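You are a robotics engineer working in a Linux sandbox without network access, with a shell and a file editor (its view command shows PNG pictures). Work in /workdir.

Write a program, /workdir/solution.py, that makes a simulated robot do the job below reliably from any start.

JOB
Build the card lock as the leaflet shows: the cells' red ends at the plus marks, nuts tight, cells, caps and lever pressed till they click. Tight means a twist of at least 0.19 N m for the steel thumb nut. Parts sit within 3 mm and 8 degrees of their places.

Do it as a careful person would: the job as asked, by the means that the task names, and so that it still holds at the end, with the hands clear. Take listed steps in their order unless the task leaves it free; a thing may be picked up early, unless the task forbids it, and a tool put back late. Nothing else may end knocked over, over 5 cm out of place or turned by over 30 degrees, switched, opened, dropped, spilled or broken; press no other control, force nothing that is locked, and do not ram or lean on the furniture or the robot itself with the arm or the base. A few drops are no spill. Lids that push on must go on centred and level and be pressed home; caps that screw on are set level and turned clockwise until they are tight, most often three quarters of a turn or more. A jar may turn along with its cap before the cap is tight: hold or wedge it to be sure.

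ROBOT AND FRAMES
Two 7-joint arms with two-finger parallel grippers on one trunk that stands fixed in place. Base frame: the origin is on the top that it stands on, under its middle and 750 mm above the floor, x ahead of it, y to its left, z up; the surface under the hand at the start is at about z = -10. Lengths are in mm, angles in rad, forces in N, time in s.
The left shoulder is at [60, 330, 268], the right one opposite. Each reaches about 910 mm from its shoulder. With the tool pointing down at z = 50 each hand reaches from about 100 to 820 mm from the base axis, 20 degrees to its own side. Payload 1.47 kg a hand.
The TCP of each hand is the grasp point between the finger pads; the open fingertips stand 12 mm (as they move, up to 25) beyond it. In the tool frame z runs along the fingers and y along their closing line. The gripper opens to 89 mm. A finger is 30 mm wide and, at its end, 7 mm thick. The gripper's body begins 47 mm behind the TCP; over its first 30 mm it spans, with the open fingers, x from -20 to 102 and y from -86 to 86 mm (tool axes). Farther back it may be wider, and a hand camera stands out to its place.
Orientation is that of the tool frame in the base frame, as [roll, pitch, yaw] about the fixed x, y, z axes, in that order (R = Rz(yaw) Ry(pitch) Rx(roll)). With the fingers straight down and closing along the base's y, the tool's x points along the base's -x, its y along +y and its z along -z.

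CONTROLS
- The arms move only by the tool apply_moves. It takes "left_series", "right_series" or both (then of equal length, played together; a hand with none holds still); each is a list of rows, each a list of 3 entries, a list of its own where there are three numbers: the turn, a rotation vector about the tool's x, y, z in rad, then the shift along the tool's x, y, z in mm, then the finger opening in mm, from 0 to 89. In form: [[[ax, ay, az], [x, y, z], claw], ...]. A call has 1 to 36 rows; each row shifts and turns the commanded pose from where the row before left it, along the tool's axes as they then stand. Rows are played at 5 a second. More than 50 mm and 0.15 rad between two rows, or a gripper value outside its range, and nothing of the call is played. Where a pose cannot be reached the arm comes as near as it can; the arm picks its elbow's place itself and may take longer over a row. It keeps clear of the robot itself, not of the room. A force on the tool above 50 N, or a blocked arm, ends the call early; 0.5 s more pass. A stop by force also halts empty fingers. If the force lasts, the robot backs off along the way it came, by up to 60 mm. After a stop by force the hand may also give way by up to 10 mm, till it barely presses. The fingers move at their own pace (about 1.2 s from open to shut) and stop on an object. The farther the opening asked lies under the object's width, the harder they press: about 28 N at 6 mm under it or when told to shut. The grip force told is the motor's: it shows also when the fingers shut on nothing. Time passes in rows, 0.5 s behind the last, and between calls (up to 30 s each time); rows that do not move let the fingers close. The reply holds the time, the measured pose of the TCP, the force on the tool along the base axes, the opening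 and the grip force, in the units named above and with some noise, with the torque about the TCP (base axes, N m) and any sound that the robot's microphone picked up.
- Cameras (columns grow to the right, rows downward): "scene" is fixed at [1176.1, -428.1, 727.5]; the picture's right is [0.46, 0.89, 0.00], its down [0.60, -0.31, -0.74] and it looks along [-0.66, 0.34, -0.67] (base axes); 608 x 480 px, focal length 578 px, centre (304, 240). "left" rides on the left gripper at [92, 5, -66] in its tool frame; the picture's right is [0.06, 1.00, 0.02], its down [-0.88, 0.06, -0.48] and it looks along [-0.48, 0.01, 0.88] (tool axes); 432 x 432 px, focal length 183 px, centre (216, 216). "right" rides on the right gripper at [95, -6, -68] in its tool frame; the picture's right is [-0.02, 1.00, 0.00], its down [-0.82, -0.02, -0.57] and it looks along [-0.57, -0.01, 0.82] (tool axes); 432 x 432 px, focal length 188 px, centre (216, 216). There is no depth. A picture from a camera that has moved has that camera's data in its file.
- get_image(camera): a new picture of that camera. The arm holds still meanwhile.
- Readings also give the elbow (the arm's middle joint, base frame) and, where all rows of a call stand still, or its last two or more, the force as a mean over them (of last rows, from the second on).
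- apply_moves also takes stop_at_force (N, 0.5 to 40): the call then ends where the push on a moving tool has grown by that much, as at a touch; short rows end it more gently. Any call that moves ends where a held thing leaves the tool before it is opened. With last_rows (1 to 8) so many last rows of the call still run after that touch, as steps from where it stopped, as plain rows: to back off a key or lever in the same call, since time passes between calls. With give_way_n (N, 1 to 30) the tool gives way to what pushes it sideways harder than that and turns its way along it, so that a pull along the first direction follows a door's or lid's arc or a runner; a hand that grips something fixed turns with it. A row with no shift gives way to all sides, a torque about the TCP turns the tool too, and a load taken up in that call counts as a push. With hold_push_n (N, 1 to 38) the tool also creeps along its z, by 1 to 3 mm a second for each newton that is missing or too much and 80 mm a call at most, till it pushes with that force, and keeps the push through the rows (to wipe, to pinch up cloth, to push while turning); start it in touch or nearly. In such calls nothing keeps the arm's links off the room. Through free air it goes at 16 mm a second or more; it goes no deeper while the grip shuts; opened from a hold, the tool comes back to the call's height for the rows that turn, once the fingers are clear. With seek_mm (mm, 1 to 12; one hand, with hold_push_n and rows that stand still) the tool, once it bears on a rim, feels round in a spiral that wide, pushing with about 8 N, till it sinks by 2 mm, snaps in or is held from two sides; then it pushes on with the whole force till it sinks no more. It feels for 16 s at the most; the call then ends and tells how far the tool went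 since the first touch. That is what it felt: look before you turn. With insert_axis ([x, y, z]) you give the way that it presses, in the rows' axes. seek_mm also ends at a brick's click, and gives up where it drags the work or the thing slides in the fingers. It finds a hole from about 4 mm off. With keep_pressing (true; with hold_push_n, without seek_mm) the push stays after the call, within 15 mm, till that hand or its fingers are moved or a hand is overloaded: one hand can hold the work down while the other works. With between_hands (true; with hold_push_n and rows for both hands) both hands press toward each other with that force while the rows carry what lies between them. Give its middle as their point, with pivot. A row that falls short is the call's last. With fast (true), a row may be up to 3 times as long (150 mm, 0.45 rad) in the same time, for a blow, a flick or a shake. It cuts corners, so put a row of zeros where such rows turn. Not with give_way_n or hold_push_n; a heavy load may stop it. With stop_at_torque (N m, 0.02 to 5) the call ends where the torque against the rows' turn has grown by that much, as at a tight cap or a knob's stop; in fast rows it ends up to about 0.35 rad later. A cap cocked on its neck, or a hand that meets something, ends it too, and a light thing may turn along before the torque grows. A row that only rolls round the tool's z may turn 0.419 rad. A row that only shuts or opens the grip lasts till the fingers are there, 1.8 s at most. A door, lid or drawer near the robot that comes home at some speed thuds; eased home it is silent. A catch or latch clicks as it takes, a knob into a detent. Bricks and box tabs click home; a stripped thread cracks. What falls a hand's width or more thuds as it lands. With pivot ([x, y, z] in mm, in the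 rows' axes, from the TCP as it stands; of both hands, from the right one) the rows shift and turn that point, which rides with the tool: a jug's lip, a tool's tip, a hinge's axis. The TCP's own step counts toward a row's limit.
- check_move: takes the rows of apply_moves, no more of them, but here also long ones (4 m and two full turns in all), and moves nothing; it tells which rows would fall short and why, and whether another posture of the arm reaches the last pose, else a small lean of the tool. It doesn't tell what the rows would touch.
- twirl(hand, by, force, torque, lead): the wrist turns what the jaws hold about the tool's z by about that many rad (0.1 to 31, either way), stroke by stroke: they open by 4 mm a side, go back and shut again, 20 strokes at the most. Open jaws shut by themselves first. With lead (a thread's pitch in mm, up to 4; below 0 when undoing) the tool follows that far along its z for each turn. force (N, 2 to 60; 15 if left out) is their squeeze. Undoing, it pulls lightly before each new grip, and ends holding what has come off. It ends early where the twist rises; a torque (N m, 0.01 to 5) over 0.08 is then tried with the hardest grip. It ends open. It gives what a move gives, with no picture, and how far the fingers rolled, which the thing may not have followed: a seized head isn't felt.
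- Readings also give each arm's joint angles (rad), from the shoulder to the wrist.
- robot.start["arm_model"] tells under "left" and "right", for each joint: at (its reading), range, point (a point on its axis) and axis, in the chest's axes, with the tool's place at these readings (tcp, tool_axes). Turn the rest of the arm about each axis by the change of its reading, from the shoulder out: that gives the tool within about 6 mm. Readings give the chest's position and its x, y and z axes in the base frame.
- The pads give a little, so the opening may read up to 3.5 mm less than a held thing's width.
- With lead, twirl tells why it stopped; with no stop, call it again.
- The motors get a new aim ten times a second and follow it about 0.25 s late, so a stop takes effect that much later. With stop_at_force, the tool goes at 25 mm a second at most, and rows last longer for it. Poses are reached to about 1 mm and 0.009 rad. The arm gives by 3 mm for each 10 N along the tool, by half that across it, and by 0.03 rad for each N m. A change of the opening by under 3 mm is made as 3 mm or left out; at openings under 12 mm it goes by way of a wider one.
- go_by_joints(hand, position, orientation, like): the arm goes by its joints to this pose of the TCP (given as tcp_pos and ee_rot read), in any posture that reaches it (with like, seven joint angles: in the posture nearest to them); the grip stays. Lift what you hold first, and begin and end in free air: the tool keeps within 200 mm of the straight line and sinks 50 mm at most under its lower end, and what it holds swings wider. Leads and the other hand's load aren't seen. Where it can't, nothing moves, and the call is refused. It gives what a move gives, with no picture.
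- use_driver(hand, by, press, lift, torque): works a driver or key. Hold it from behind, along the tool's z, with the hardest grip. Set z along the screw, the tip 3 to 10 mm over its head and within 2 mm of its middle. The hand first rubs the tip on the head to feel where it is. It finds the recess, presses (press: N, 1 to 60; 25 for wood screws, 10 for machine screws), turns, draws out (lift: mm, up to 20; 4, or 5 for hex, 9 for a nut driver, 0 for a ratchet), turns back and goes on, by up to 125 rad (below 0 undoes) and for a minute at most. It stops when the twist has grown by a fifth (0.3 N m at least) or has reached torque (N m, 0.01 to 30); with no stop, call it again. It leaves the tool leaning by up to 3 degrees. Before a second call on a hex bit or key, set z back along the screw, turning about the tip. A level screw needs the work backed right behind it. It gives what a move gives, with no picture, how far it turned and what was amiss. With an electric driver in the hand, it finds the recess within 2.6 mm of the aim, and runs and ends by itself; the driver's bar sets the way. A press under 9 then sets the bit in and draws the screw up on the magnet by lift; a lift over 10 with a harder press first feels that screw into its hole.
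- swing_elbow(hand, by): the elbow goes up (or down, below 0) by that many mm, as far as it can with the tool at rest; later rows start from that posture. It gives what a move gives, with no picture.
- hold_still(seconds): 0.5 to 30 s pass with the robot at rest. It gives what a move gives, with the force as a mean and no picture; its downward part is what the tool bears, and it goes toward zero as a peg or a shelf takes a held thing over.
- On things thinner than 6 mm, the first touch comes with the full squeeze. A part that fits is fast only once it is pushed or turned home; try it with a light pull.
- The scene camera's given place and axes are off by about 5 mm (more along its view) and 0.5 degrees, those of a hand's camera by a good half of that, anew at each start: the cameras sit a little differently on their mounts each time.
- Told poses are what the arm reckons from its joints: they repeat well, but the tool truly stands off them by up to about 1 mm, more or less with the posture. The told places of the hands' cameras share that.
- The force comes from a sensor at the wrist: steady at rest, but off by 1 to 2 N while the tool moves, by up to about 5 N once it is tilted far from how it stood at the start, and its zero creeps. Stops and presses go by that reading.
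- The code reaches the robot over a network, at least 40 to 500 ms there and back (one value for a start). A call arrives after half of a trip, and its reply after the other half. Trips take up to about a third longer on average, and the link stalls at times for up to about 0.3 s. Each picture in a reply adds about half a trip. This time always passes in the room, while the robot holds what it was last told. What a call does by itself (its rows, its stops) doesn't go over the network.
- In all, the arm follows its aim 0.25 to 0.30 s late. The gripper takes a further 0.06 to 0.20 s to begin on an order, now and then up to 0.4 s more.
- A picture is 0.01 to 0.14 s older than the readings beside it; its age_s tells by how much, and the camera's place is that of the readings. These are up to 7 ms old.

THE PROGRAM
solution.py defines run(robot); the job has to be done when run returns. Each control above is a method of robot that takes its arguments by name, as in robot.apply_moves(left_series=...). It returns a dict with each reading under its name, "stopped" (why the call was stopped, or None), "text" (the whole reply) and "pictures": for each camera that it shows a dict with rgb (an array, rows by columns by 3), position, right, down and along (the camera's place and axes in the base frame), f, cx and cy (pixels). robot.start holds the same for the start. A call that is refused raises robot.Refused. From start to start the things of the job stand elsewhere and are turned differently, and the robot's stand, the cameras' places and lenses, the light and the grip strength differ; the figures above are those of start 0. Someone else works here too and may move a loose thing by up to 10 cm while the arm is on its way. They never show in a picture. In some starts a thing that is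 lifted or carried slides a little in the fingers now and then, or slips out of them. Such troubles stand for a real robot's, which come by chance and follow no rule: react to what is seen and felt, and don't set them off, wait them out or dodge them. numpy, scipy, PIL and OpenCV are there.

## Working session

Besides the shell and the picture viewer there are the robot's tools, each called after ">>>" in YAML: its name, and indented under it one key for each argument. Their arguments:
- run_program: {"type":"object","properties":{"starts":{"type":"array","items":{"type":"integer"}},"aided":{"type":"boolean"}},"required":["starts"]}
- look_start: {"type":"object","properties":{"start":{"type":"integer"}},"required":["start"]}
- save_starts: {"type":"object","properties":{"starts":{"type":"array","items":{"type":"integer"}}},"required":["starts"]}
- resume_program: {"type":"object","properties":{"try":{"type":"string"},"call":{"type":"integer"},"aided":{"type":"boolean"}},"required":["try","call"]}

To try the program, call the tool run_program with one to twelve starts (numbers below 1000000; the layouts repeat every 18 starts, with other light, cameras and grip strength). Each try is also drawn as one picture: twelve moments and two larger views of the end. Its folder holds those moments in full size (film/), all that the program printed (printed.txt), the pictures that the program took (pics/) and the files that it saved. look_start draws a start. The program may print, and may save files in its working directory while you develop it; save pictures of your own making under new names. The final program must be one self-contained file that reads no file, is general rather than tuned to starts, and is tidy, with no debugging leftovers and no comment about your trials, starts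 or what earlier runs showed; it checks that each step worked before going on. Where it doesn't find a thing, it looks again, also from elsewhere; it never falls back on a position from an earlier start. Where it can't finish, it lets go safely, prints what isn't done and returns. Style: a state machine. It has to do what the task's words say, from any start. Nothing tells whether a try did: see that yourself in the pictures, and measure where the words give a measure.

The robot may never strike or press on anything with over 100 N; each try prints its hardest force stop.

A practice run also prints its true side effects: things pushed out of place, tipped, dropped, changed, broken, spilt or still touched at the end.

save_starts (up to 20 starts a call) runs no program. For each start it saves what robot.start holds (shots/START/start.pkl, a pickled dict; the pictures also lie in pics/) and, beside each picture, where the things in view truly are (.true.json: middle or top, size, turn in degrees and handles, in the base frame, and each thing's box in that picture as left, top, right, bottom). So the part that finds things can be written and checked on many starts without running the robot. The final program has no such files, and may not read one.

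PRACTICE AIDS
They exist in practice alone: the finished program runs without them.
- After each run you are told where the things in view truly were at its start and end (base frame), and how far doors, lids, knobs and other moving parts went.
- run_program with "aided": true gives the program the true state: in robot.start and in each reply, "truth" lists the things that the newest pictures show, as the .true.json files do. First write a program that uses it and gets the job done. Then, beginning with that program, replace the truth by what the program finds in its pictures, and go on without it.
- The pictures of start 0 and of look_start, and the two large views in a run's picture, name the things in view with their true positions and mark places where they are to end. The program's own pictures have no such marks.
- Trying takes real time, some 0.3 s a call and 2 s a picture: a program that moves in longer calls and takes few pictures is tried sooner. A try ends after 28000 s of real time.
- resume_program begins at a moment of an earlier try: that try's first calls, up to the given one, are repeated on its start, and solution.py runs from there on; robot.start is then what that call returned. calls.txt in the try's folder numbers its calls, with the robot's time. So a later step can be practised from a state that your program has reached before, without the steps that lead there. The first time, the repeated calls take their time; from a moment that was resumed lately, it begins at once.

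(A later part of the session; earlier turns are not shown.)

```bash
cd /workdir && cat src/h_job.py
```

```text
# ---------------------------------------------------------------------------
# The job
# ---------------------------------------------------------------------------

USUAL_SCALE = 0.96
SEARCH_ORDER = (("cover", "circuit", "cassette", "cap", "cell", "motor", "lens"), ("lever", "nut", "spindle"))
MOST_SETBACKS, MOST_STATES, MOST_HOPS, MOST_STROKES = 5, 60, 22, 40
STROKE, TIGHT = 1.4, 0.27
PUSHES = (14, 22, 30, 38)


def settled(part):
    """The part's pose; a cell's is rolled so that its z points up."""
    if part.kind != "cell":
        return part.pose
    axis = part.pose[:3, 0]
    side = unit(np.cross(Z, axis))
    return frame(axis, side, np.cross(axis, side), part.pose[:3, 3])


def leaning(pose):
    return np.arccos(np.clip(pose[2, 2], -1, 1))


class Hunch:
    """Where a seat may lie, off from where it was seen: shifts along x and y, and turns about z."""

    def __init__(self, span):
        dice = np.random.default_rng(0)
        self.spots = dice.normal(size=(1500, 3)) * (1.5, 1.5, 0.008)
        self.spots[0] = 0
        self.metric = np.array([1, 1, span])
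        self.weights = 1 / (1 + (length(self.spots[:, :2]) / 0.8) ** 2)
        self.fits = np.array([self.near(spot) for spot in self.spots])

    def near(self, spot):
        return np.exp(-(length((self.spots - spot) * self.metric) / 0.7) ** 4)

    def best_after_miss(self, spot):
        self.weights *= 1 - 0.85 * self.near(spot)
        return self.spots[np.argmax(self.fits @ self.weights)]


class Job:
    """A state machine: each state is a method that returns the next one."""

    def __init__(self, robot):
        self.rig = Rig(robot)
        self.views = [arm.view(robot.start) for arm in self.rig.arms]
        self.bench = self.pilot = self.part = self.grasp = None
        self.suspects = []
        self.calibrated = self.direct = self.tight = False
        self.tally = collections.defaultdict(collections.Counter)

    def run(self, state=None):
        state = state or self.find_chassis
        while self.steps and self.tally[self.step]["states"] < MOST_STATES and self.setbacks <= MOST_SETBACKS:
            self.tally[self.step]["states"] += 1
            enter(self, state)
            try:
                state = state()
            except (Setback, self.rig.robot.Refused) as setback:
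                print(f"Setback: {setback}.")
                self.tally[self.step]["setbacks"] += 1
                state = self.recover
        self.withdraw()

    # ----- What the states share

    @property
    def steps(self):
        return [step for step in LEAFLET if not (self.bench and step in self.bench.built)]

    @property
    def step(self):
        return self.steps[0]

    @property
    def setbacks(self):
        return self.tally[self.step]["setbacks"]

    @property
    def arm(self):
        return self.grasp.arm

    @property
    def fast(self):
        return {None: True, "click": self.rig.clicks > 0, "thread": self.tight}[self.step.fastening]

    def seats(self):
        return [self.bench.seat(self.step) @ twin for twin in twins(self.step.kind)]

    def seat_like(self, pose):
        return max(self.seats(), key=lambda seat: seat[:3, 0] @ pose[:3, 0])

    @property
    def goal(self):
        """The one of the seats for which the grasp was chosen."""
        return self.seat_like(self.grasp.goal)

    def follow_lock(self, views):
        if not self.bench.track(views):
            raise Setback("the lock is not where it was")

    # ----- Finding the things

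    def set_up(self, pose, scale):
        columns = [arm.chain.shoulder[:2] for arm in self.rig.arms] + [(0, 0)]
        self.bench = Bench(pose, scale, columns)
        self.pilot = Pilot(self.rig, self.bench)

    def overview(self, height):
        """Views that show each spot of the board, and of the table about it, twice from near by."""
        bench, views = self.bench, []
        middle = place(bench.pose, -70 * Y)
        spots = place(bench.pose, [(x, y, 15) for n, x in enumerate(range(-385, 386, 110))
                                   for y in range(-290, 151, 110)[::SIGNS[(n + self.setbacks) % 2]]])
        for arm in sorted(self.rig.arms, key=lambda arm: arm.parked):
            nearer = length(spots - arm.chain.shoulder) <= length(spots - self.rig.other(arm).chain.shoulder)
            for spot in spots[nearer & (spots[:, 0] > NEAREST_X + 40)]:
                if sum(length(view.eye - spot) < 1.45 * height for view in nearest_views(views, spot, (), 2)) < 2:
                    tries = (self.pilot.watch([arm], spot + inward * unit(middle - spot), Z, height, 0.35)
                             for inward in (40, 100, 160))
                    views += itertools.islice(filter(None, tries), 1)
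        return views

    def find_chassis(self):
        if self.setbacks:
            tries = (self.pilot.watch([arm], np.array([x, share * arm.chain.shoulder[1], 0]), Z, 400 - 20 * self.setbacks)
                     for arm in self.rig.arms for x, share in ((300, 0.2), (300, 0.8), (450, 0.8), (450, 0.2)))
            self.views = list(filter(None, tries)) or self.views
        plan = Plan(self.views, (450, 0), 450, Relief(2.0), [])
        pose = next(plan.sightings(Shape(SOLIDS["chassis"], USUAL_SCALE), RESTS["chassis"][0]), None)
        if pose is None:
            raise Setback("no chassis is seen")
        self.set_up(pose, USUAL_SCALE)
        return self.measure_chassis

    def measure_chassis(self):
        """Looks at the chassis in many postures, which also tells how the cameras and joints stand off."""
        shape, pose, views = self.bench.lock.shape, self.bench.pose, []
        middle = place(pose, PLATE_TOP * Z)
        for arm in self.rig.arms:
            heading = np.arctan2(*(middle - arm.chain.shoulder)[1::-1])
            for yaw, slant, lean in ((-0.5, 0.35, 0), (-1.8, 0, 0.4), (-3.1, 0.6, -0.3), (-4.5, 0.3, 0), (-5.7, 0, 0.4)):
                eye = middle + 200 * bearing(heading + yaw + np.pi, slant)
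                attitude = turn((heading + yaw) * Z) @ DOWNWARD @ turn(lean * Y)
                if self.pilot.travel(arm, shift(eye) @ attitude @ shift(-arm.camera.mount[:3, 3])):
                    views.append(arm.look())
        for doubt in (slack((5, 5, 6), (1e-4, 1e-4, 0.03)), slack(2, (1e-4, 1e-4, 0.01))):
            pose = anneal(shape, pose, views[::2], doubt)
        if len(views) < 4:
            raise Setback("the hands do not get over the chassis")
        self.set_up(*calibrate(pose, USUAL_SCALE, views))
        shape, scale = self.bench.lock.shape, self.bench.scale
        pose = max((self.bench.pose @ turn(yaw * Z) for yaw in fan(2)), key=lambda pose: rate(shape, pose, views).edges)
        log("chassis", pose[:3, 3], scale, len(views), rate(shape, pose, views), rate(shape, pose @ turn(HALF * Z), views))
        if rate(shape, pose, views).edges < LIKELY:
            raise Setback("the chassis is not where it seemed to be")
        self.set_up(pose, scale)
        self.views = views + self.overview(190)
        self.set_up(*calibrate(pose, scale, self.views))
        self.bench.read_plus_marks(views)
        log("chassis", self.bench.pose[:3, 3], self.bench.scale, rate(self.bench.lock.shape, self.bench.pose, views), *[arm.camera.offsets * 1000 for arm in self.rig.arms])
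        self.calibrated = True
        return self.take_stock

    def survey(self):
        bench = self.bench
        self.views = self.overview((160, 190, 140)[self.setbacks % 3])
        if not (bench.track(nearest_views(self.views, bench.lock.middle, (), 5)) or bench.refind(self.views)):
            raise Setback("the lock is not seen")
        bench.drop_strays(nearest_views(self.views, bench.lock.middle, (), 5))
        return self.take_stock

    def take_stock(self):
        bench = self.bench
        before, bench.parts = bench.parts, []
        self.suspects = list(before)
        for kinds in SEARCH_ORDER:
            plan = bench.plan(self.views)
            for kind in kinds:
                wanted = sum(step.kind == kind for step in self.steps)
                hints = [part.pose for part in before if part.kind == kind]
                for part in bench.search(kind, plan, hints=hints) if wanted else ():
                    if wanted and part.rating.merit > LIKELY and bench.vacant(part.shape, part.pose):
                        bench.parts.append(part)
                        note(self, "found", part)
                        wanted -= 1
                    else:
                        self.suspects.append(part)
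        if self.setbacks:
            self.suspects += bench.search(self.step.kind, bench.plan(self.views, bench.lock.middle, 190, on_lock=True))
        return self.locate

    def locate(self):
        """Takes a close look at what is most likely the next part."""
        bench, kind = self.bench, self.step.kind
        self.suspects = [part for part in self.suspects if part.rating.merit > FAINT and bench.vacant(part.shape, part.pose)]
        guesses = [part for part in bench.parts + self.suspects if part.kind == kind]
        if not guesses:
            raise Setback(f"no {kind} is seen")
        seat = place(bench.seat(self.step), bench.shapes[kind].middle)
        guess = max(guesses, key=lambda part: (part is self.part, length(part.middle - seat) < 25, part.rating.merit))
        views = self.pilot.circle(self.pilot.nearest_arms(guess.middle), guess.middle, 120 + 0.7 * guess.shape.radius,
                                  bench.screens(but=guess))
        bench.parts = [part for part in bench.parts if part is not guess]
        self.suspects = [part for part in self.suspects if part.kind != kind or length(part.middle - guess.middle) > 60]
        for reach, on_lock in ((20, False), (130, False), (80, True)):
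            found = bench.search(kind, bench.plan(views, guess.middle, guess.shape.radius + reach, on_lock), 4, [guess.pose])
            for part in found[:1]:
                note(self, f"close {reach}", part)
                moved = length(part.middle - guess.middle)
                if part.rating.merit > CERTAIN - 0.03 * self.setbacks:
                    bench.parts = [other for other in bench.parts if length(other.middle - part.middle) > 8] + [part]
                    self.part = part
                    return self.judge if moved < 30 else self.locate
                if moved > 40 and part.rating.merit > LIKELY:
                    self.suspects.append(part)
        if any(part.kind == kind and part.rating.merit > LIKELY - 0.04 * self.setbacks for part in self.suspects):
            return self.locate
        raise Setback(f"the {kind} is not where it was seen")

    def judge(self):
        """Goes on by how the part lies to its seat."""
        part, step = self.part, self.step
        part.pose = settled(part)
        off = inverse(self.seat_like(part.pose)) @ part.pose
        askew = leaning(off) if TWINS[step.kind] > 4 else length(rotvec(off))
        if length(off[:3, 3]) < 25: log("SEAT", part.kind, off[:3, 3], askew * 57.3, part.rating, self.fast)
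        if not self.fast and length(off[:2, 3]) < 3 and off[2, 3] < step.rim - 1 and askew < 0.2:
            return self.fasten
        if not self.fast or max(length(off[:3, 3]) / 2.7, askew / 0.13) > (2 if step.fastening else 1):
            return self.choose_grasp
        self.bench.build_in(part, step)
        self.rig.clicks, self.tight = 0, False
        return self.locate

    # ----- Taking a part up

    def lying(self, tips):
        """Poses in which the part, tipped in any of some ways, touches the board on a free spot."""
        part, relief = self.part, self.bench.relief(but=self.part)
        spots, room = self.bench.free_spots(part)
        stretch = np.max([np.abs(length((spots - arm.chain.shoulder)[:, :2]) - 460) for arm in self.rig.arms], axis=0)
        spot = spots[np.argmax(np.minimum(room, part.shape.radius + 40) - 0.15 * stretch)]
        poses = (shift(spot) @ turn(yaw * Z) @ turn(tip) @ shift(-part.shape.middle) for tip in tips for yaw in fan(12))
        poses = (shift((spot[2] - place(pose, part.shape.hull)[:, 2].min()) * Z) @ pose for pose in poses)
        return [pose for pose in poses if relief.headroom(place(pose, part.shape.hull), 3) > -1]

    def stopovers(self, planner, seats):
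        """Sets of poses on a free spot that bring the part nearer to being built in, the best first."""
        part = self.part
        if part.kind == "lever":
            poses = self.lying((QUARTER * Y, -QUARTER * Y))
            costs = [next((grasp.cost for grasp in planner.grasps(planner.source(pose), seats)), np.inf) for pose in poses]
            log(poses[0][:3, 3] if poses else 0, np.array(costs))
            for more in (0.5, 1.2, 9):
                yield [pose for pose, cost in zip(poses, costs) if cost < min(costs) + more]
            yield self.lying([HALF * Y])
        else:
            yield self.lying([ORIGIN])
            for tip in (0.4, 0.8, 1.15, QUARTER, 2.15):
                if tip < leaning(part.pose) - 0.3:
                    yield self.lying([tip * sign * axis for sign in SIGNS for axis in (X, Y)])
        yield self.lying([rotvec(part.pose)])

    def choose_grasp(self):
        part = self.part
        planner = GraspPlanner(self.pilot, part, self.setbacks)
        source, seats = planner.source(part.pose), planner.target(self.seats(), self.step.short)
        stopovers = (planner.target(poses, 2) for poses in self.stopovers(planner, seats) if poses)
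        for target in itertools.chain([seats], stopovers):
            for grasp in itertools.islice(planner.grasps(source, target, exact=target is seats), 12):
                tool = grasp.start @ grasp.tool
                log("grasp", target is seats, grasp.arm.side, f"{grasp.cost:.2f} tilt {tilt(tool):.2f}/{tilt(grasp.goal @ grasp.tool):.2f}", place(grasp.tool, fingertip(grasp.width) * Z), round(grasp.width), round(grasp.opening - grasp.width), round(grasp.release - grasp.width))
                if self.pilot.travel(grasp.arm, tool @ shift(-40 * Z)) and grasp.arm.reaches(tool):
                    self.grasp, self.direct, part.pose = grasp, target is seats, grasp.start
                    return self.pick
        raise Setback(f"there is no grasp on the {part.kind}")

    def pick(self):
        arm, part, grasp = self.arm, self.part, self.grasp
        screens = self.bench.screens(but=part)
        view = arm.look()
        part.pose = fit(part.shape, part.pose, [view], slack((0.4, 0.4, 0.15), 0.003), screens=screens)
        log("pregrasp", (part.pose - grasp.start)[:3, 3], rate(part.shape, part.pose, [view], screens))
        if rate(part.shape, part.pose, [view], screens).edges < LIKELY:
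            return self.locate
        arm.grip(grasp.opening)
        left = arm.feel((part.pose @ grasp.tool - arm.aim)[:3, 3], 5, step=3)
        if left > 3:
            raise Setback(f"the fingers met something on their way to the {part.kind}")
        arm.grip(0)
        log("left", left, "width", arm.width - grasp.width, arm.reading("grip_force"), arm.reading("ft_force"))
        if not -4.5 < arm.width - grasp.width < 3:
            raise Setback(f"the fingers missed the {part.kind}")
        miss = inverse(arm.pose) @ part.pose @ grasp.tool
        grasp.tool = grasp.tool @ inverse(shift(miss[:3, 3] * (1, 0, 1)) @ turn(rotvec(miss) * Y))
        arm.load, arm.hold = part, inverse(grasp.tool)
        self.rig.clicks, self.tight = 0, False
        arm.follow(shift(20 * Z) @ arm.aim, step=10)
        self.check_hold()
        return self.carry if self.direct else self.set_down

    def holds(self):
        """Whether the part is still between the fingers. If not, it is to be sought below the hand."""
        arm = self.arm
        if arm.load:
            arm.load.pose = arm.pose @ arm.hold
            if arm.width < self.grasp.width - 5:
                fall = self.bench.relief(but=arm.load).headroom(place(arm.load.pose, arm.load.shape.hull), 0)
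                arm.load.pose = shift(-fall * Z) @ arm.load.pose
                arm.load = None
        return bool(arm.load)

    def check_hold(self):
        """Looks how the part sits in the hand, where it may have slid, and gives the view."""
        arm, part = self.arm, self.part
        if not self.holds():
            raise Setback(f"the {part.kind} has left the hand")
        view = arm.look()
        kept = fit(part.shape, view.tool @ inverse(self.grasp.tool), [view], slack(0.4, 0.01, view.tool))
        slide = slack((1, 0.3, 1), (0.01, 0.12, 0.01), view.tool) + slack((0, 0, 4), 0)
        slid = fit(part.shape, anneal(part.shape, kept, [view], slide), [view], slide / 9)
        merits = [rate(part.shape, pose, [view]).edges for pose in (kept, slid)]
        pixels = [view.project(place(pose, part.shape.edges)) for pose in (kept, slid)]
        part.pose = kept
        if merits[1] > merits[0] + 0.12 and length(pixels[1] - pixels[0]).mean() > 1.5:
            part.pose, self.grasp.tool = slid, inverse(slid) @ view.tool
        held(self, view, kept, slid, merits)
        arm.hold = inverse(view.tool) @ part.pose
        return view

    # ----- Bringing it to its place

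    def body_at(self, goal):
        """Points on the load and the fingers when the load has a pose."""
        fingers = place(inverse(self.arm.hold), hand_points(round(self.arm.width))[0])
        return place(goal, np.vstack([self.part.shape.hull, fingers]))

    def hover(self, goal):
        height = 15 - self.bench.relief(but=self.part, floor=UNSEEN_HEIGHT).headroom(self.body_at(goal), BERTH)
        if not self.pilot.travel(self.arm, shift(height * Z) @ goal @ inverse(self.arm.hold)):
            raise Setback(f"there is no way for the {self.part.kind}")

    def let_go(self):
        arm = self.arm
        self.part.pose = arm.pose @ arm.hold
        arm.grip(self.grasp.release)
        arm.load = None
        arm.follow(shift(1.5 * Z) @ arm.aim, shift(1.5 * Z) @ arm.aim @ shift(-35 * Z), step=9)

    def set_down(self):
        arm, goal = self.arm, self.grasp.goal
        self.hover(goal)
        self.check_hold()
        arm.feel((goal @ inverse(arm.hold) - arm.aim)[:3, 3] - 2 * Z, 3, step=2)
        self.let_go()
        return self.locate

    def carry(self):
        """Brings the load over its seat. The cover would hide the lock there, so it first stops beside it."""
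        if self.part.kind == "cover":
            self.hover(self.goal @ shift(-100 * Y))
            self.follow_lock([self.check_hold()])
        goal = self.goal
        self.hover(goal)
        self.follow_lock([self.check_hold()])
        return self.insert if length((self.goal - goal)[:3, 3]) < 5 else self.carry

    def land(self, spot, level):
        """Lowers the load from a level above its seat, but off by a spot; tells how it then stands off the seat."""
        arm, goal = self.arm, self.goal
        home = shift(*spot[:2], 0) @ swing(goal, spot[2] * Z) @ inverse(arm.hold)
        start = shift(level * Z) @ home
        arm.follow(raised(arm.aim, start[2, 3]), start, step=6)
        arm.feel(-(level + 7) * Z, 3, lean=True)
        if not self.holds():
            raise Setback(f"the {self.part.kind} has left the hand")
        off = (self.part.pose - goal)[:3, 3]
        log("land", spot * (1, 1, 57.3), "->", off, rotvec(self.part.pose @ inverse(goal)) * 57.3, arm.reading("ft_force"))
        return np.r_[off[:2], rotvec(self.part.pose @ inverse(goal))[2]], off[2]

    def insert(self):
        arm, step = self.arm, self.step
        level = 3 - self.bench.relief(but=self.part).headroom(self.body_at(self.goal), 3)
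        arm.follow(shift((level + 2) * Z) @ self.goal @ inverse(arm.hold), step=10)
        self.follow_lock([self.check_hold()])
        rim, depth = step.rim * self.bench.scale, step.rim - step.snug
        if depth < 3:
            rim = self.land(-6 * self.bench.lock.pose[:3, 0], level)[1]
        hunch, spot = Hunch(self.part.shape.high[0]), ORIGIN
        for _ in range(MOST_HOPS):
            spot, height = self.land(spot, level)
            if height < rim - 0.45 * depth:
                self.let_go()
                return self.fasten
            spot, level = hunch.best_after_miss(spot), height + 3
        raise Setback(f"the {step.kind} does not go into its seat")

    # ----- Making it fast

    def fasten(self):
        return self.inspect if self.fast else {"click": self.press, "thread": self.tighten}[self.step.fastening]

    def stand_over(self, homes, height):
        """Brings the hand to above the first of some poses that it can, and gives that pose."""
        for home in sorted(homes, key=lambda home: rows_needed(self.arm.aim, home)):
            if self.pilot.travel(self.arm, shift(height * Z) @ home):
                return home
        raise Setback(f"the hand does not get over the {self.step.kind}")

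    def press(self):
        arm, step = self.arm, self.step
        top = self.bench.seat(step) @ shift((self.part.shape.high[2] + fingertip(0)) * Z)
        homes = [top @ turn(yaw * Z) @ DOWNWARD for yaw in fan(4)]
        home = self.stand_over(homes, step.rim + 12)
        arm.grip(0)
        arm.feel((home - arm.aim)[:3, 3] - 4 * Z, 3, step=2)
        log("touch", (arm.pose - home)[:3, 3], arm.reading("ft_force"))
        for push in PUSHES:
            if not self.fast:
                arm.play(arm.still(10), hold_push_n=push)
                log("push", push, (arm.pose - home)[:3, 3], rotvec(arm.pose @ inverse(home)) * 57.3, arm.reading("ft_force"), heard(self))
        arm.back_off()
        self.part.pose = self.goal if self.fast else self.part.pose
        return self.inspect

    def tighten(self):
        arm, width = self.arm, 2 * self.part.shape.high[0]
        hub = self.bench.seat(self.step) @ shift((5.5 + fingertip(width)) * Z)
        homes = [hub @ turn(yaw * Z) @ DOWNWARD @ turn(-STROKE / 2 * Z) for yaw in fan(2)]
        home = self.stand_over([home for home in homes if self.pilot.may_roll(arm, home, STROKE)], 26)
        arm.grip(width + 8)
        if arm.feel((home - arm.aim)[:3, 3], 4, step=2.5) > 3:
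            raise Setback("the fingers do not get round the nut")
        for _ in range(MOST_STROKES):
            stopped = self.rig.call("twirl", hand=arm.side, by=STROKE, torque=TIGHT, lead=1.0)["stopped"]
            log("twirl", (arm.pose - home)[:3, 3], rotvec(inverse(home) @ arm.pose), arm.width - width, heard(self) if stopped else "")
            arm.aim, arm.opening = arm.pose, width + 8
            if stopped:
                self.tight = "torque asked for" in stopped
                break
            arm.roll_to(home)
        arm.back_off()
        self.part.pose = self.goal if self.fast else self.part.pose
        return self.inspect

    def inspect(self):
        """Looks at the part where the hand has left it, and at those built in before."""
        bench, part = self.bench, self.part
        views = self.pilot.circle([self.arm], part.middle, 120 + 0.7 * part.shape.radius, count=2)
        left = inverse(bench.lock.pose) @ part.pose
        self.follow_lock(views)
        screens, doubt, felt = bench.screens(but=part), slack(1.5, 1.5 / part.shape.radius), bench.lock.pose @ left
        poses = [fit(part.shape, pose, views, doubt, screens=screens)
                 for pose in (felt, anneal(part.shape, felt, views, doubt, screens))]
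        ratings = [rate(part.shape, pose, views, screens) for pose in poses]
        best = int(ratings[1].edges > ratings[0].edges + 0.06)
        part.pose, part.rating = poses[best], ratings[best]
        note(self, f"seat{best}", part)
        if part.rating.edges < LIKELY:
            return self.locate
        state = self.judge()
        if part not in bench.parts:
            bench.drop_strays(views)
        return state

    # ----- When something has gone wrong, and the end

    def recover(self):
        """Frees the hands, so that the bench can be looked over anew."""
        if self.grasp and self.holds():
            return self.put_aside
        for arm in (arm for arm in self.rig.arms if not arm.parked):
            arm.grip(max(arm.opening, arm.width + 6))
            arm.back_off()
        return self.survey if self.calibrated else self.find_chassis

    def put_aside(self):
        arm, grasp, relief = self.arm, self.grasp, self.bench.relief(but=self.part)
        for pose in [*self.lying([tip for tip, _ in RESTS[self.part.kind][:2]]), grasp.start]:
            tool = pose @ inverse(arm.hold)
            if tilt(tool) < MOST_TILT and clearance(relief, tool, grasp.release) > -2 and self.pilot.travel(
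                    arm, shift(45 * Z) @ tool):
                grasp.goal = pose
                self.set_down()
                return self.survey
        raise Setback(f"there is no place for the {self.part.kind}")

    def withdraw(self):
        """Lowers what is still held onto what lies below it, takes the hands aside and tells how things stand."""
        for arm in sorted(self.rig.arms, key=lambda arm: arm.parked) if self.pilot else ():
            with contextlib.suppress(Setback, self.rig.robot.Refused):
                if arm.load:
                    arm.feel(-arm.aim[2, 3] * Z, 3, step=4)
                    self.let_go()
                self.pilot.park(arm)
        print(f"Not done: {', '.join(step.kind for step in self.steps)}." if self.steps else "The lock is built.")


def run(robot):
    Job(robot).run()
```

```bash
cd /workdir && cat src/a_geom.py src/b_solid.py src/c_kit.py
```

```text
"""Builds the card lock that the leaflet shows, with two arms and their hand cameras.

Lengths are in mm, angles in rad, forces in N. A pose is a 4 x 4 matrix.
"""
import bisect
import collections
import contextlib
import functools
import itertools
from dataclasses import dataclass, field

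import cv2
import numpy as np
from scipy import ndimage
from scipy.spatial.transform import Rotation

# ---------------------------------------------------------------------------
# Poses
# ---------------------------------------------------------------------------

X, Y, Z = np.eye(3)
ORIGIN = np.zeros(3)


def shift(x, y=None, z=None):
    """The pose that shifts by a vector, or by x, y and z."""
    pose = np.eye(4)
    pose[:3, 3] = x if y is None else (x, y, z)
    return pose


def turn(vector):
    """The pose that turns by a rotation vector."""
    pose = np.eye(4)
    pose[:3, :3] = cv2.Rodrigues(np.asarray(vector, float))[0]
    return pose


def frame(x, y, z, origin):
    pose = np.eye(4)
    pose[:3] = np.column_stack([x, y, z, origin])
    return pose


def inverse(pose):
    return frame(*pose[:3, :3], -pose[:3, :3].T @ pose[:3, 3])


def place(pose, points):
    """Points given in the pose's frame, as seen from outside it."""
    return np.asarray(points, float) @ pose[:3, :3].T + pose[:3, 3]


def rotvec(pose):
    return Rotation.from_matrix(pose[:3, :3]).as_rotvec()


def swing(pose, vector, about=None):
    """The pose turned by an outer rotation vector about a point, by default its own origin."""
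    about = pose[:3, 3] if about is None else about
    return shift(about) @ turn(vector) @ shift(-about) @ pose


def length(vectors):
    return np.linalg.norm(vectors, axis=-1)


def unit(vectors):
    return vectors / np.maximum(length(vectors), 1e-9)[..., None]


def arc(a, b):
    """The rotation vector that takes direction a to direction b the shortest way."""
    axis = np.cross(a, b)
    if length(axis) < 1e-9:
        return ORIGIN if a @ b > 0 else np.pi * across(a)[0]
    return unit(axis) * np.arctan2(length(axis), a @ b)


def across(axis):
    """Two unit vectors square to an axis and to each other."""
    first = unit(np.cross(axis, X if abs(axis[0]) < 0.8 else Y))
    return first, np.cross(axis, first)


def spaced(low, high, step):
    """The middles of equal pieces, each about a step long, between two values."""
    count = max(1, round((high - low) / step))
    return low + (np.arange(count) + 0.5) * (high - low) / count


def fan(count, whole=2 * np.pi):
    return np.arange(count) * whole / count


def thinned(rows, most):
    """At most so many of the rows, evenly picked."""
    if len(rows) <= most:
        return rows
    return rows[np.sort((np.arange(most) * 0.618034 % 1 * len(rows)).astype(int))]


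def lattice(reach, step):
    """The points of a square grid that lie within a circle."""
    line = np.arange(-int(reach / step), int(reach / step) + 1) * step
    points = np.array(list(itertools.product(line, line)), float)
    return points[length(points) <= reach + step / 2]


def ramp(values, zero, one):
    return np.clip((values - zero) / (one - zero), 0, 1)



# ---------------------------------------------------------------------------
# Shapes made of convex solids
# ---------------------------------------------------------------------------

EDGE_STEP = 1.5
SKIN_STEP = 3.0
RATED_POINTS = 600


@dataclass
class Solid:
    """A convex body. A flat one is a print or a hole on another's face."""
    planes: np.ndarray
    edges: np.ndarray
    tangents: np.ndarray
    skin: np.ndarray
    paint: str
    barrel: tuple = None
    flat: bool = False

    def moved(self, pose):
        normals = self.planes[:, :3] @ pose[:3, :3].T
        barrel = self.barrel and (place(pose, self.barrel[0]), pose[:3, :3] @ self.barrel[1], *self.barrel[2:])
        return Solid(np.c_[normals, self.planes[:, 3] + normals @ pose[:3, 3]], place(pose, self.edges),
                     self.tangents @ pose[:3, :3].T, place(pose, self.skin), self.paint, barrel, self.flat)


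def box(middle, size, paint):
    middle, half = np.array(middle, float), np.array(size) / 2
    axes = np.eye(3)
    planes = [[*(sign * axes[i]), sign * middle[i] + half[i]] for i in range(3) for sign in (-1, 1)]
    sides = [(-h, h) if h else (0,) for h in half]
    edges, tangents, skin = [], [], []
    for i, j, k in ((0, 1, 2), (1, 2, 0), (2, 0, 1)):
        if half[i] > 1:
            run = spaced(-half[i] + 0.7, half[i] - 0.7, max(EDGE_STEP, half[i] / 30))
            for a, b in itertools.product(sides[j], sides[k]):
                edges += list(middle + a * axes[j] + b * axes[k] + np.outer(run, axes[i]))
                tangents += [axes[i]] * len(run)
        grid = [spaced(-half[n], half[n], max(SKIN_STEP, half[n] / 25)) for n in (j, k)]
        skin += [middle + a * axes[i] + b * axes[j] + c * axes[k]
                 for a, b, c in itertools.product(sides[i], *grid)]
    return Solid(np.array(planes), np.array(edges), np.array(tangents), np.array(skin), paint,
                 flat=half.min() == 0)


def rod(foot, axis, height, radius, paint, top_radius=None):
    """A cylinder or blunt cone; a disc where it has no height."""
    foot = np.array(foot, float)
    top_radius = radius if top_radius is None else top_radius
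    slope = (radius - top_radius) / height if height else 0.0
    u, v = across(axis)

    def spokes(count):
        return np.outer(np.cos(fan(count)), u) + np.outer(np.sin(fan(count)), v)

    def ring(level, r, step):
        return foot + level * axis + r * spokes(max(8, round(2 * np.pi * r / step)))

    normals = unit(spokes(16) + slope * axis)
    planes = np.vstack([np.c_[normals, (normals * (foot + 0.99 * radius * spokes(16))).sum(1)],
                        [*-axis, -axis @ foot], [*axis, axis @ foot + height]])
    ends = {0.0: radius, float(height): top_radius}.items()
    edges = np.vstack([ring(level, r, EDGE_STEP) for level, r in ends])
    skin = [ring(level, r, SKIN_STEP) for level, rim in ends for r in spaced(0, rim, SKIN_STEP)]
    if height:
        skin += [ring(level, radius - slope * level, SKIN_STEP) for level in spaced(0, height, SKIN_STEP)]
    return Solid(planes, edges, unit(np.cross(axis, edges - foot)), np.vstack(skin), paint,
                 (foot, axis, height, radius, slope) if height > 2 else None, flat=not height)


def disc(middle, radius, paint, axis=Z):
    return rod(middle, axis, 0, radius, paint)


class Shape:
    """A thing's outline and painted skin, at the size that its kit has."""

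    def __init__(self, solids, scale=1.0):
        bodies = [s for s in solids if not s.flat]
        self.scale = scale
        self.planes = (np.vstack([s.planes for s in bodies]) * [1, 1, 1, scale]).astype(np.float32)
        self.firsts = np.cumsum([0] + [len(s.planes) for s in bodies[:-1]])
        self.barrels = [s.barrel for s in bodies if s.barrel]
        self.edges = np.vstack([s.edges for s in solids]) * scale
        self.tangents = np.vstack([s.tangents for s in solids])
        skin, paints = [], []
        for n, solid in enumerate(solids):
            bare = np.ones(len(solid.skin), bool)
            for other in solids[n + 1:] + ([] if solid.flat else solids[:n]):
                bare &= (solid.skin @ other.planes[:, :3].T - other.planes[:, 3]).max(1) > 0.4
            skin.append(solid.skin[bare])
            paints += [solid.paint] * bare.sum()
        skin, paints = np.vstack(skin) * scale, np.array(paints)
        self.hull = np.vstack([skin, self.edges[::2]])
        self.paints = [paint for paint in dict.fromkeys(paints) if paint]
        patches = [thinned(skin[paints == paint], 160) for paint in self.paints]
        self.skin = np.vstack(patches)
        self.patches = np.repeat(np.arange(len(patches)), [len(patch) for patch in patches])
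        self.low, self.high = self.edges.min(0), self.edges.max(0)
        self.middle = (self.low + self.high) / 2
        self.radius = length(self.edges - self.middle).max()
        self.usual = len(self.outline(np.array([90.0, 70.0, 300.0]), RATED_POINTS)[0])

    def gap(self, points):
        """About how far each point lies outside the shape; below 0 inside."""
        heights = self.planes[:, :3] @ points.T.astype(np.float32) - self.planes[:, 3:]
        return np.maximum.reduceat(heights, self.firsts).min(0)

    def meets(self, starts, ends, grown=0.0):
        """The share of each straight way at which it first meets the shape; 1 where it does not."""
        normals = self.planes[:, :3]
        room = self.planes[:, 3:] + np.float32(grown) - normals @ starts.T.astype(np.float32)
        rate = normals @ (ends - starts).T.astype(np.float32)
        cross = room / np.where(rate == 0, np.float32(1e-9), rate)
        enter = np.maximum(np.maximum.reduceat(np.where(rate < 0, cross, 0), self.firsts), 0)
        leave = np.minimum.reduceat(np.where(rate >= 0, cross, 1), self.firsts)
        return np.where(enter < np.minimum(leave, 1), enter, 1).min(0)

    def hides(self, points, eye, grown=-0.3):
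        """For each point, whether the shape lies between it and the eye."""
        return self.meets(points, eye, grown) < 1

    def may_hide(self, points, eye):
        """Like hides, but quick and rough: it goes by the shape's bounding box."""
        way = np.where(eye == points, 1e-9, eye - points)
        first, second = (self.low - 1 - points) / way, (self.high + 1 - points) / way
        return np.maximum(np.minimum(first, second).max(1), 0) < np.maximum(first, second).min(1)

    def outline(self, eye, most=9999):
        """The points and directions of the edges that show from an eye."""
        points, tangents = [self.edges], [self.tangents]
        for foot, axis, height, radius, slope in self.barrels:
            sideways = np.cross(axis, eye / self.scale - foot)
            cosine = radius / max(length(sideways), 1e-6)
            if cosine < 0.9:
                levels = spaced(0.5, height - 0.5, EDGE_STEP)[:, None]
                for sign in (-1, 1):
                    spoke = cosine * np.cross(unit(sideways), axis) + sign * np.sqrt(1 - cosine ** 2) * unit(sideways)
                    points.append((foot + levels * axis + (radius - slope * levels) * spoke) * self.scale)
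                    tangents.append(np.tile(unit(axis - slope * spoke), (len(levels), 1)))
        points, tangents = thinned(np.vstack(points), most), thinned(np.vstack(tangents), most)
        shows = ~self.hides(points, eye)
        return points[shows], tangents[shows]

# ---------------------------------------------------------------------------
# The kit, at its nominal size
#
# The chassis' frame has its origin under the middle of the wooden base, x toward the lever's
# end and z up. Each part's frame is parallel to it once the part is built in.
# ---------------------------------------------------------------------------

SIGNS = (-1, 1)
BEDS = [(x, y) for x in (-96, -40) for y in (-13.5, 13.5)]
STUDS = (-131, 131)
LENS_X, READER_X, MOTOR_X, SPINDLE_X = -20, 20, 63, 100
TABLE_TOP, PLATE_TOP, BED_TOP, COVER_TOP = -12, 33, 35, 60


def chassis_solids():
    solids = [box((0, 0, 15), (318.5, 88.7, 30), "wood"), box((0, 0, 31.5), (281, 49.5, 3), "steel")]
    for x, y in BEDS:
        solids += [box((x, y, 33.9), (49.7, 8, 1.8), "black"), box((x + 9, y, 34.8), (8.4, 8, 0), "red")]
        solids += [box((x + 18 * a, y + 9.1 * b, 37.4), (6, 2.8, 8.8), "black") for a in SIGNS for b in SIGNS]
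        solids += [box((x + 26.7 * a, y, 38.9), (1.4, 9.8, 11.8), "brass") for a in SIGNS]
    for a in SIGNS:
        solids += [rod((READER_X + 21 * a, -14 * a, 33), Z, 4.3, 4.5, "brass"),
                   rod((READER_X + 21 * a, -14 * a, 37.3), Z, 4.5, 1.9, "brass"),
                   rod((READER_X + 21 * a, 14 * a, 33), Z, 4.3, 4, "brass")]
        for x, inner in ((MOTOR_X, 17.5), (SPINDLE_X, 37.4)):
            solids += [box((x + a * (inner + 1.7) / 2, 0, 35.9), (1.7, 40.8, 5.8), "steel"),
                       box((x, 19.55 * a, 35.9), (inner + 3.4, 1.7, 5.8), "steel")]
    for x in STUDS:
        solids += [rod((x, 0, 33), Z, 23.5, 4.8, "steel"), rod((x, 0, 56.5), Z, 20.5, 2.9, "steel")]
    return solids


def board_solids():
    """The green board that the chassis is fixed on, with its wooden holders."""
    return [box((0, -45.3, -6), (700, 330, 12), "green"), box((300, 65, 7), (21.2, 21.2, 14), "wood"),
            box((310, -135, 13.5), (12.2, 27.6, 27), "wood"), rod((210, -135, 0), Z, 14, 5.2, "wood"),
            rod((-225, -145, 0), Z, 4, 11, "wood"),
            *[box((x, y + 9.8 * a, 1), (24, 4, 2), "wood") for x in (-300, -215) for y in (15, 75) for a in SIGNS]]


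def rings(level, *paints):
    """Concentric prints on a level face, given from the outside in as (radius, paint)."""
    return [disc((0, 0, level), radius, paint) for radius, paint in paints]


SOLIDS = {
    "board": board_solids(),
    "chassis": chassis_solids(),
    "cell": [rod((-24.1, 0, 0), X, 34.7, 7.3, "blue"), rod((10.6, 0, 0), X, 13.5, 7.3, "red")],
    "circuit": [box((0, 0, 0.75), (54, 42, 1.5), "green"), box((0, 0, 8.75), (23.2, 23.2, 14.5), "black"),
                *rings(16, (10.6, "brass"), (6.8, "black")),
                *[disc((21 * a, -14 * a, 1.5), 2.7, "") for a in SIGNS],
                *[box((20 * a, y * a, 2.4), (8, 4, 1.8), "black") for a in SIGNS for y in (0.5, 7.5, 14.5)]],
    "motor": [box((0, 0, 8), (15.9, 35.7, 16), "orange"), rod((0, -11.25, 16), Y, 22.5, 5.3, "steel")],
    "cassette": [box((0, 0, 8), (35.7, 35.7, 16), "brass"),
                 *rings(16, (16.06, ""), (11.86, "brass"), (9.42, ""), (7.47, "brass"), (4.3, "black"))],
    "spindle": [box((0, 0, 26), (7.8, 7.8, 52), "steel")],
    "cover": [box((0, 0, 15), (289.4, 58, 30), "bronze"),
              *[disc((x, 0, 30), radius, "black") for x, radius in
                ((STUDS[0], 3.7), (STUDS[1], 3.7), (LENS_X, 4.3), (READER_X, 12.07), (SPINDLE_X, 7.1))]],
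    "nut": [rod(ORIGIN, Z, 6, 7, "steel"), rod((0, 0, 6), Z, 9, 12.9, "steel"),
            *rings(0, (3.25, "black")), *rings(15, (3.25, "black"))],
    "cap": [rod(ORIGIN, Z, 3.5, 11.3, "black"), rod((0, 0, 3.5), Z, 8.25, 19.9, "black"),
            rod((0, 0, 11.75), Z, 2.25, 19.9, "black", 18),
            *rings(14, (13.15, "steel"), (11.5, "black"), (9.15, "steel"), (7.5, "black"),
                   (5.13, "steel"), (3.47, "black"))],
    "lens": [rod(ORIGIN, Z, 3.3, 3.7, "lime"), rod((0, 0, 3.3), Z, 8.1, 8, "lime"),
             rod((0, 0, 11.4), Z, 2.6, 8, "lime", 6.1)],
    "lever": [rod(ORIGIN, Z, 45.6, 12, "steel"), rod((0, 0, 35.6), -Y, 107, 9, "steel"), *rings(0, (6, "black"))],
}


# How each thing may lie, the likeliest first: its turn from upright, and after how much of a
# further turn about the vertical it looks the same.
WHOLE, HALF, QUARTER = 2 * np.pi, np.pi, np.pi / 2
RESTS = {
    "chassis": [(ORIGIN, WHOLE)],
    "cell": [(ORIGIN, WHOLE)],
    "circuit": [(ORIGIN, HALF), (HALF * X, HALF)],
    "motor": [(ORIGIN, HALF), (QUARTER * Y, WHOLE)],
    "cassette": [(ORIGIN, QUARTER), (QUARTER * X, WHOLE), (HALF * X, QUARTER)],
    "spindle": [(ORIGIN, QUARTER), (QUARTER * X, HALF)],
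    "cover": [(ORIGIN, WHOLE)],
    "nut": [(ORIGIN, 0), (HALF * X, 0), (0.75 * X, WHOLE), (QUARTER * X, WHOLE)],
    "cap": [(ORIGIN, 0), (HALF * X, 0)],
    "lens": [(ORIGIN, 0), (HALF * X, 0), (0.65 * X, WHOLE), (QUARTER * X, WHOLE)],
    "lever": [(QUARTER * Y, WHOLE), (-QUARTER * Y, WHOLE), (ORIGIN, WHOLE), (HALF * Y, WHOLE)],
}


# How many turns about its own z leave a part as it was.
TWINS = {"cell": 1, "circuit": 2, "motor": 2, "cassette": 4, "spindle": 4, "cover": 1, "nut": 16, "cap": 16,
         "lens": 16, "lever": 1}

# Where a part may be pinched: the pose and size of a box between the pads, which close along its y.
CROSSWISE = turn(QUARTER * Z)
PINCHES = {
    "cell": [(shift(ORIGIN), (30, 14.6, 0))],
    "circuit": [(shift(10 * Z), (23.2, 23.2, 12)), (shift(10 * Z) @ CROSSWISE, (23.2, 23.2, 12)),
                (shift(0.75 * Z), (54, 42, 0))],
    "motor": [(shift(10 * Z), (15.9, 35.7, 12)), (shift(10 * Z) @ CROSSWISE, (35.7, 15.9, 12))],
    "cassette": [(shift(10 * Z), (35.7, 35.7, 12))],
    "spindle": [(shift(40 * Z), (7.8, 7.8, 24))],
    "cover": [(shift(18 * Z), (40, 58, 24))],
    "nut": [(shift(10.5 * Z), (0, 25.8, 9))],
    "cap": [(shift(7.6 * Z), (0, 39.8, 8.2))],
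    "lens": [(shift(7.4 * Z), (0, 16, 8.1))],
    "lever": [(shift(30 * Z) @ CROSSWISE, (0, 24, 30)), (shift(11 * Z), (0, 24, 22)),
              *[(shift(0, -32, 35.6) @ turn(roll * Y) @ CROSSWISE, (30, 18, 0))
                for roll in (0, 1.1, -1.1, 1.25, -1.25, 1.4, -1.4, QUARTER)]],
}


@dataclass(eq=False)
class Step:
    """A part and its seat, which may be in a host part.

    The other lengths are heights above the seat: a part that misses it lands on the rim, one
    that finds it sinks without force till it is snug, and the hand may let go so far short.
    """
    kind: str
    seat: tuple
    rim: float
    snug: float = 0
    short: float = 0
    fastening: str = None
    host: str = None


LEAFLET = [*[Step("cell", (x - 0.7, y, 42.2), rim=9.9, snug=5.7, short=6, fastening="click") for x, y in BEDS],
           Step("circuit", (READER_X, 0, 37.3), rim=4.5),
           Step("motor", (MOTOR_X, 0, PLATE_TOP), rim=5.8),
           Step("cassette", (SPINDLE_X, 0, PLATE_TOP), rim=5.8),
           Step("spindle", (SPINDLE_X, 0, PLATE_TOP), rim=16, host="cassette"),
           Step("cover", (0, 0, 30), rim=8),
           *[Step("nut", (x, 0, COVER_TOP), rim=17, snug=5.5, short=5, fastening="thread") for x in STUDS],
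           Step("cap", (READER_X, 0, 57), rim=3, snug=1.5, fastening="click", host="cover"),
           Step("lens", (LENS_X, 0, 57), rim=3, snug=1.5, fastening="click", host="cover"),
           Step("lever", (SPINDLE_X, 0, COVER_TOP), rim=25, snug=14, short=14, fastening="click", host="spindle")]
```

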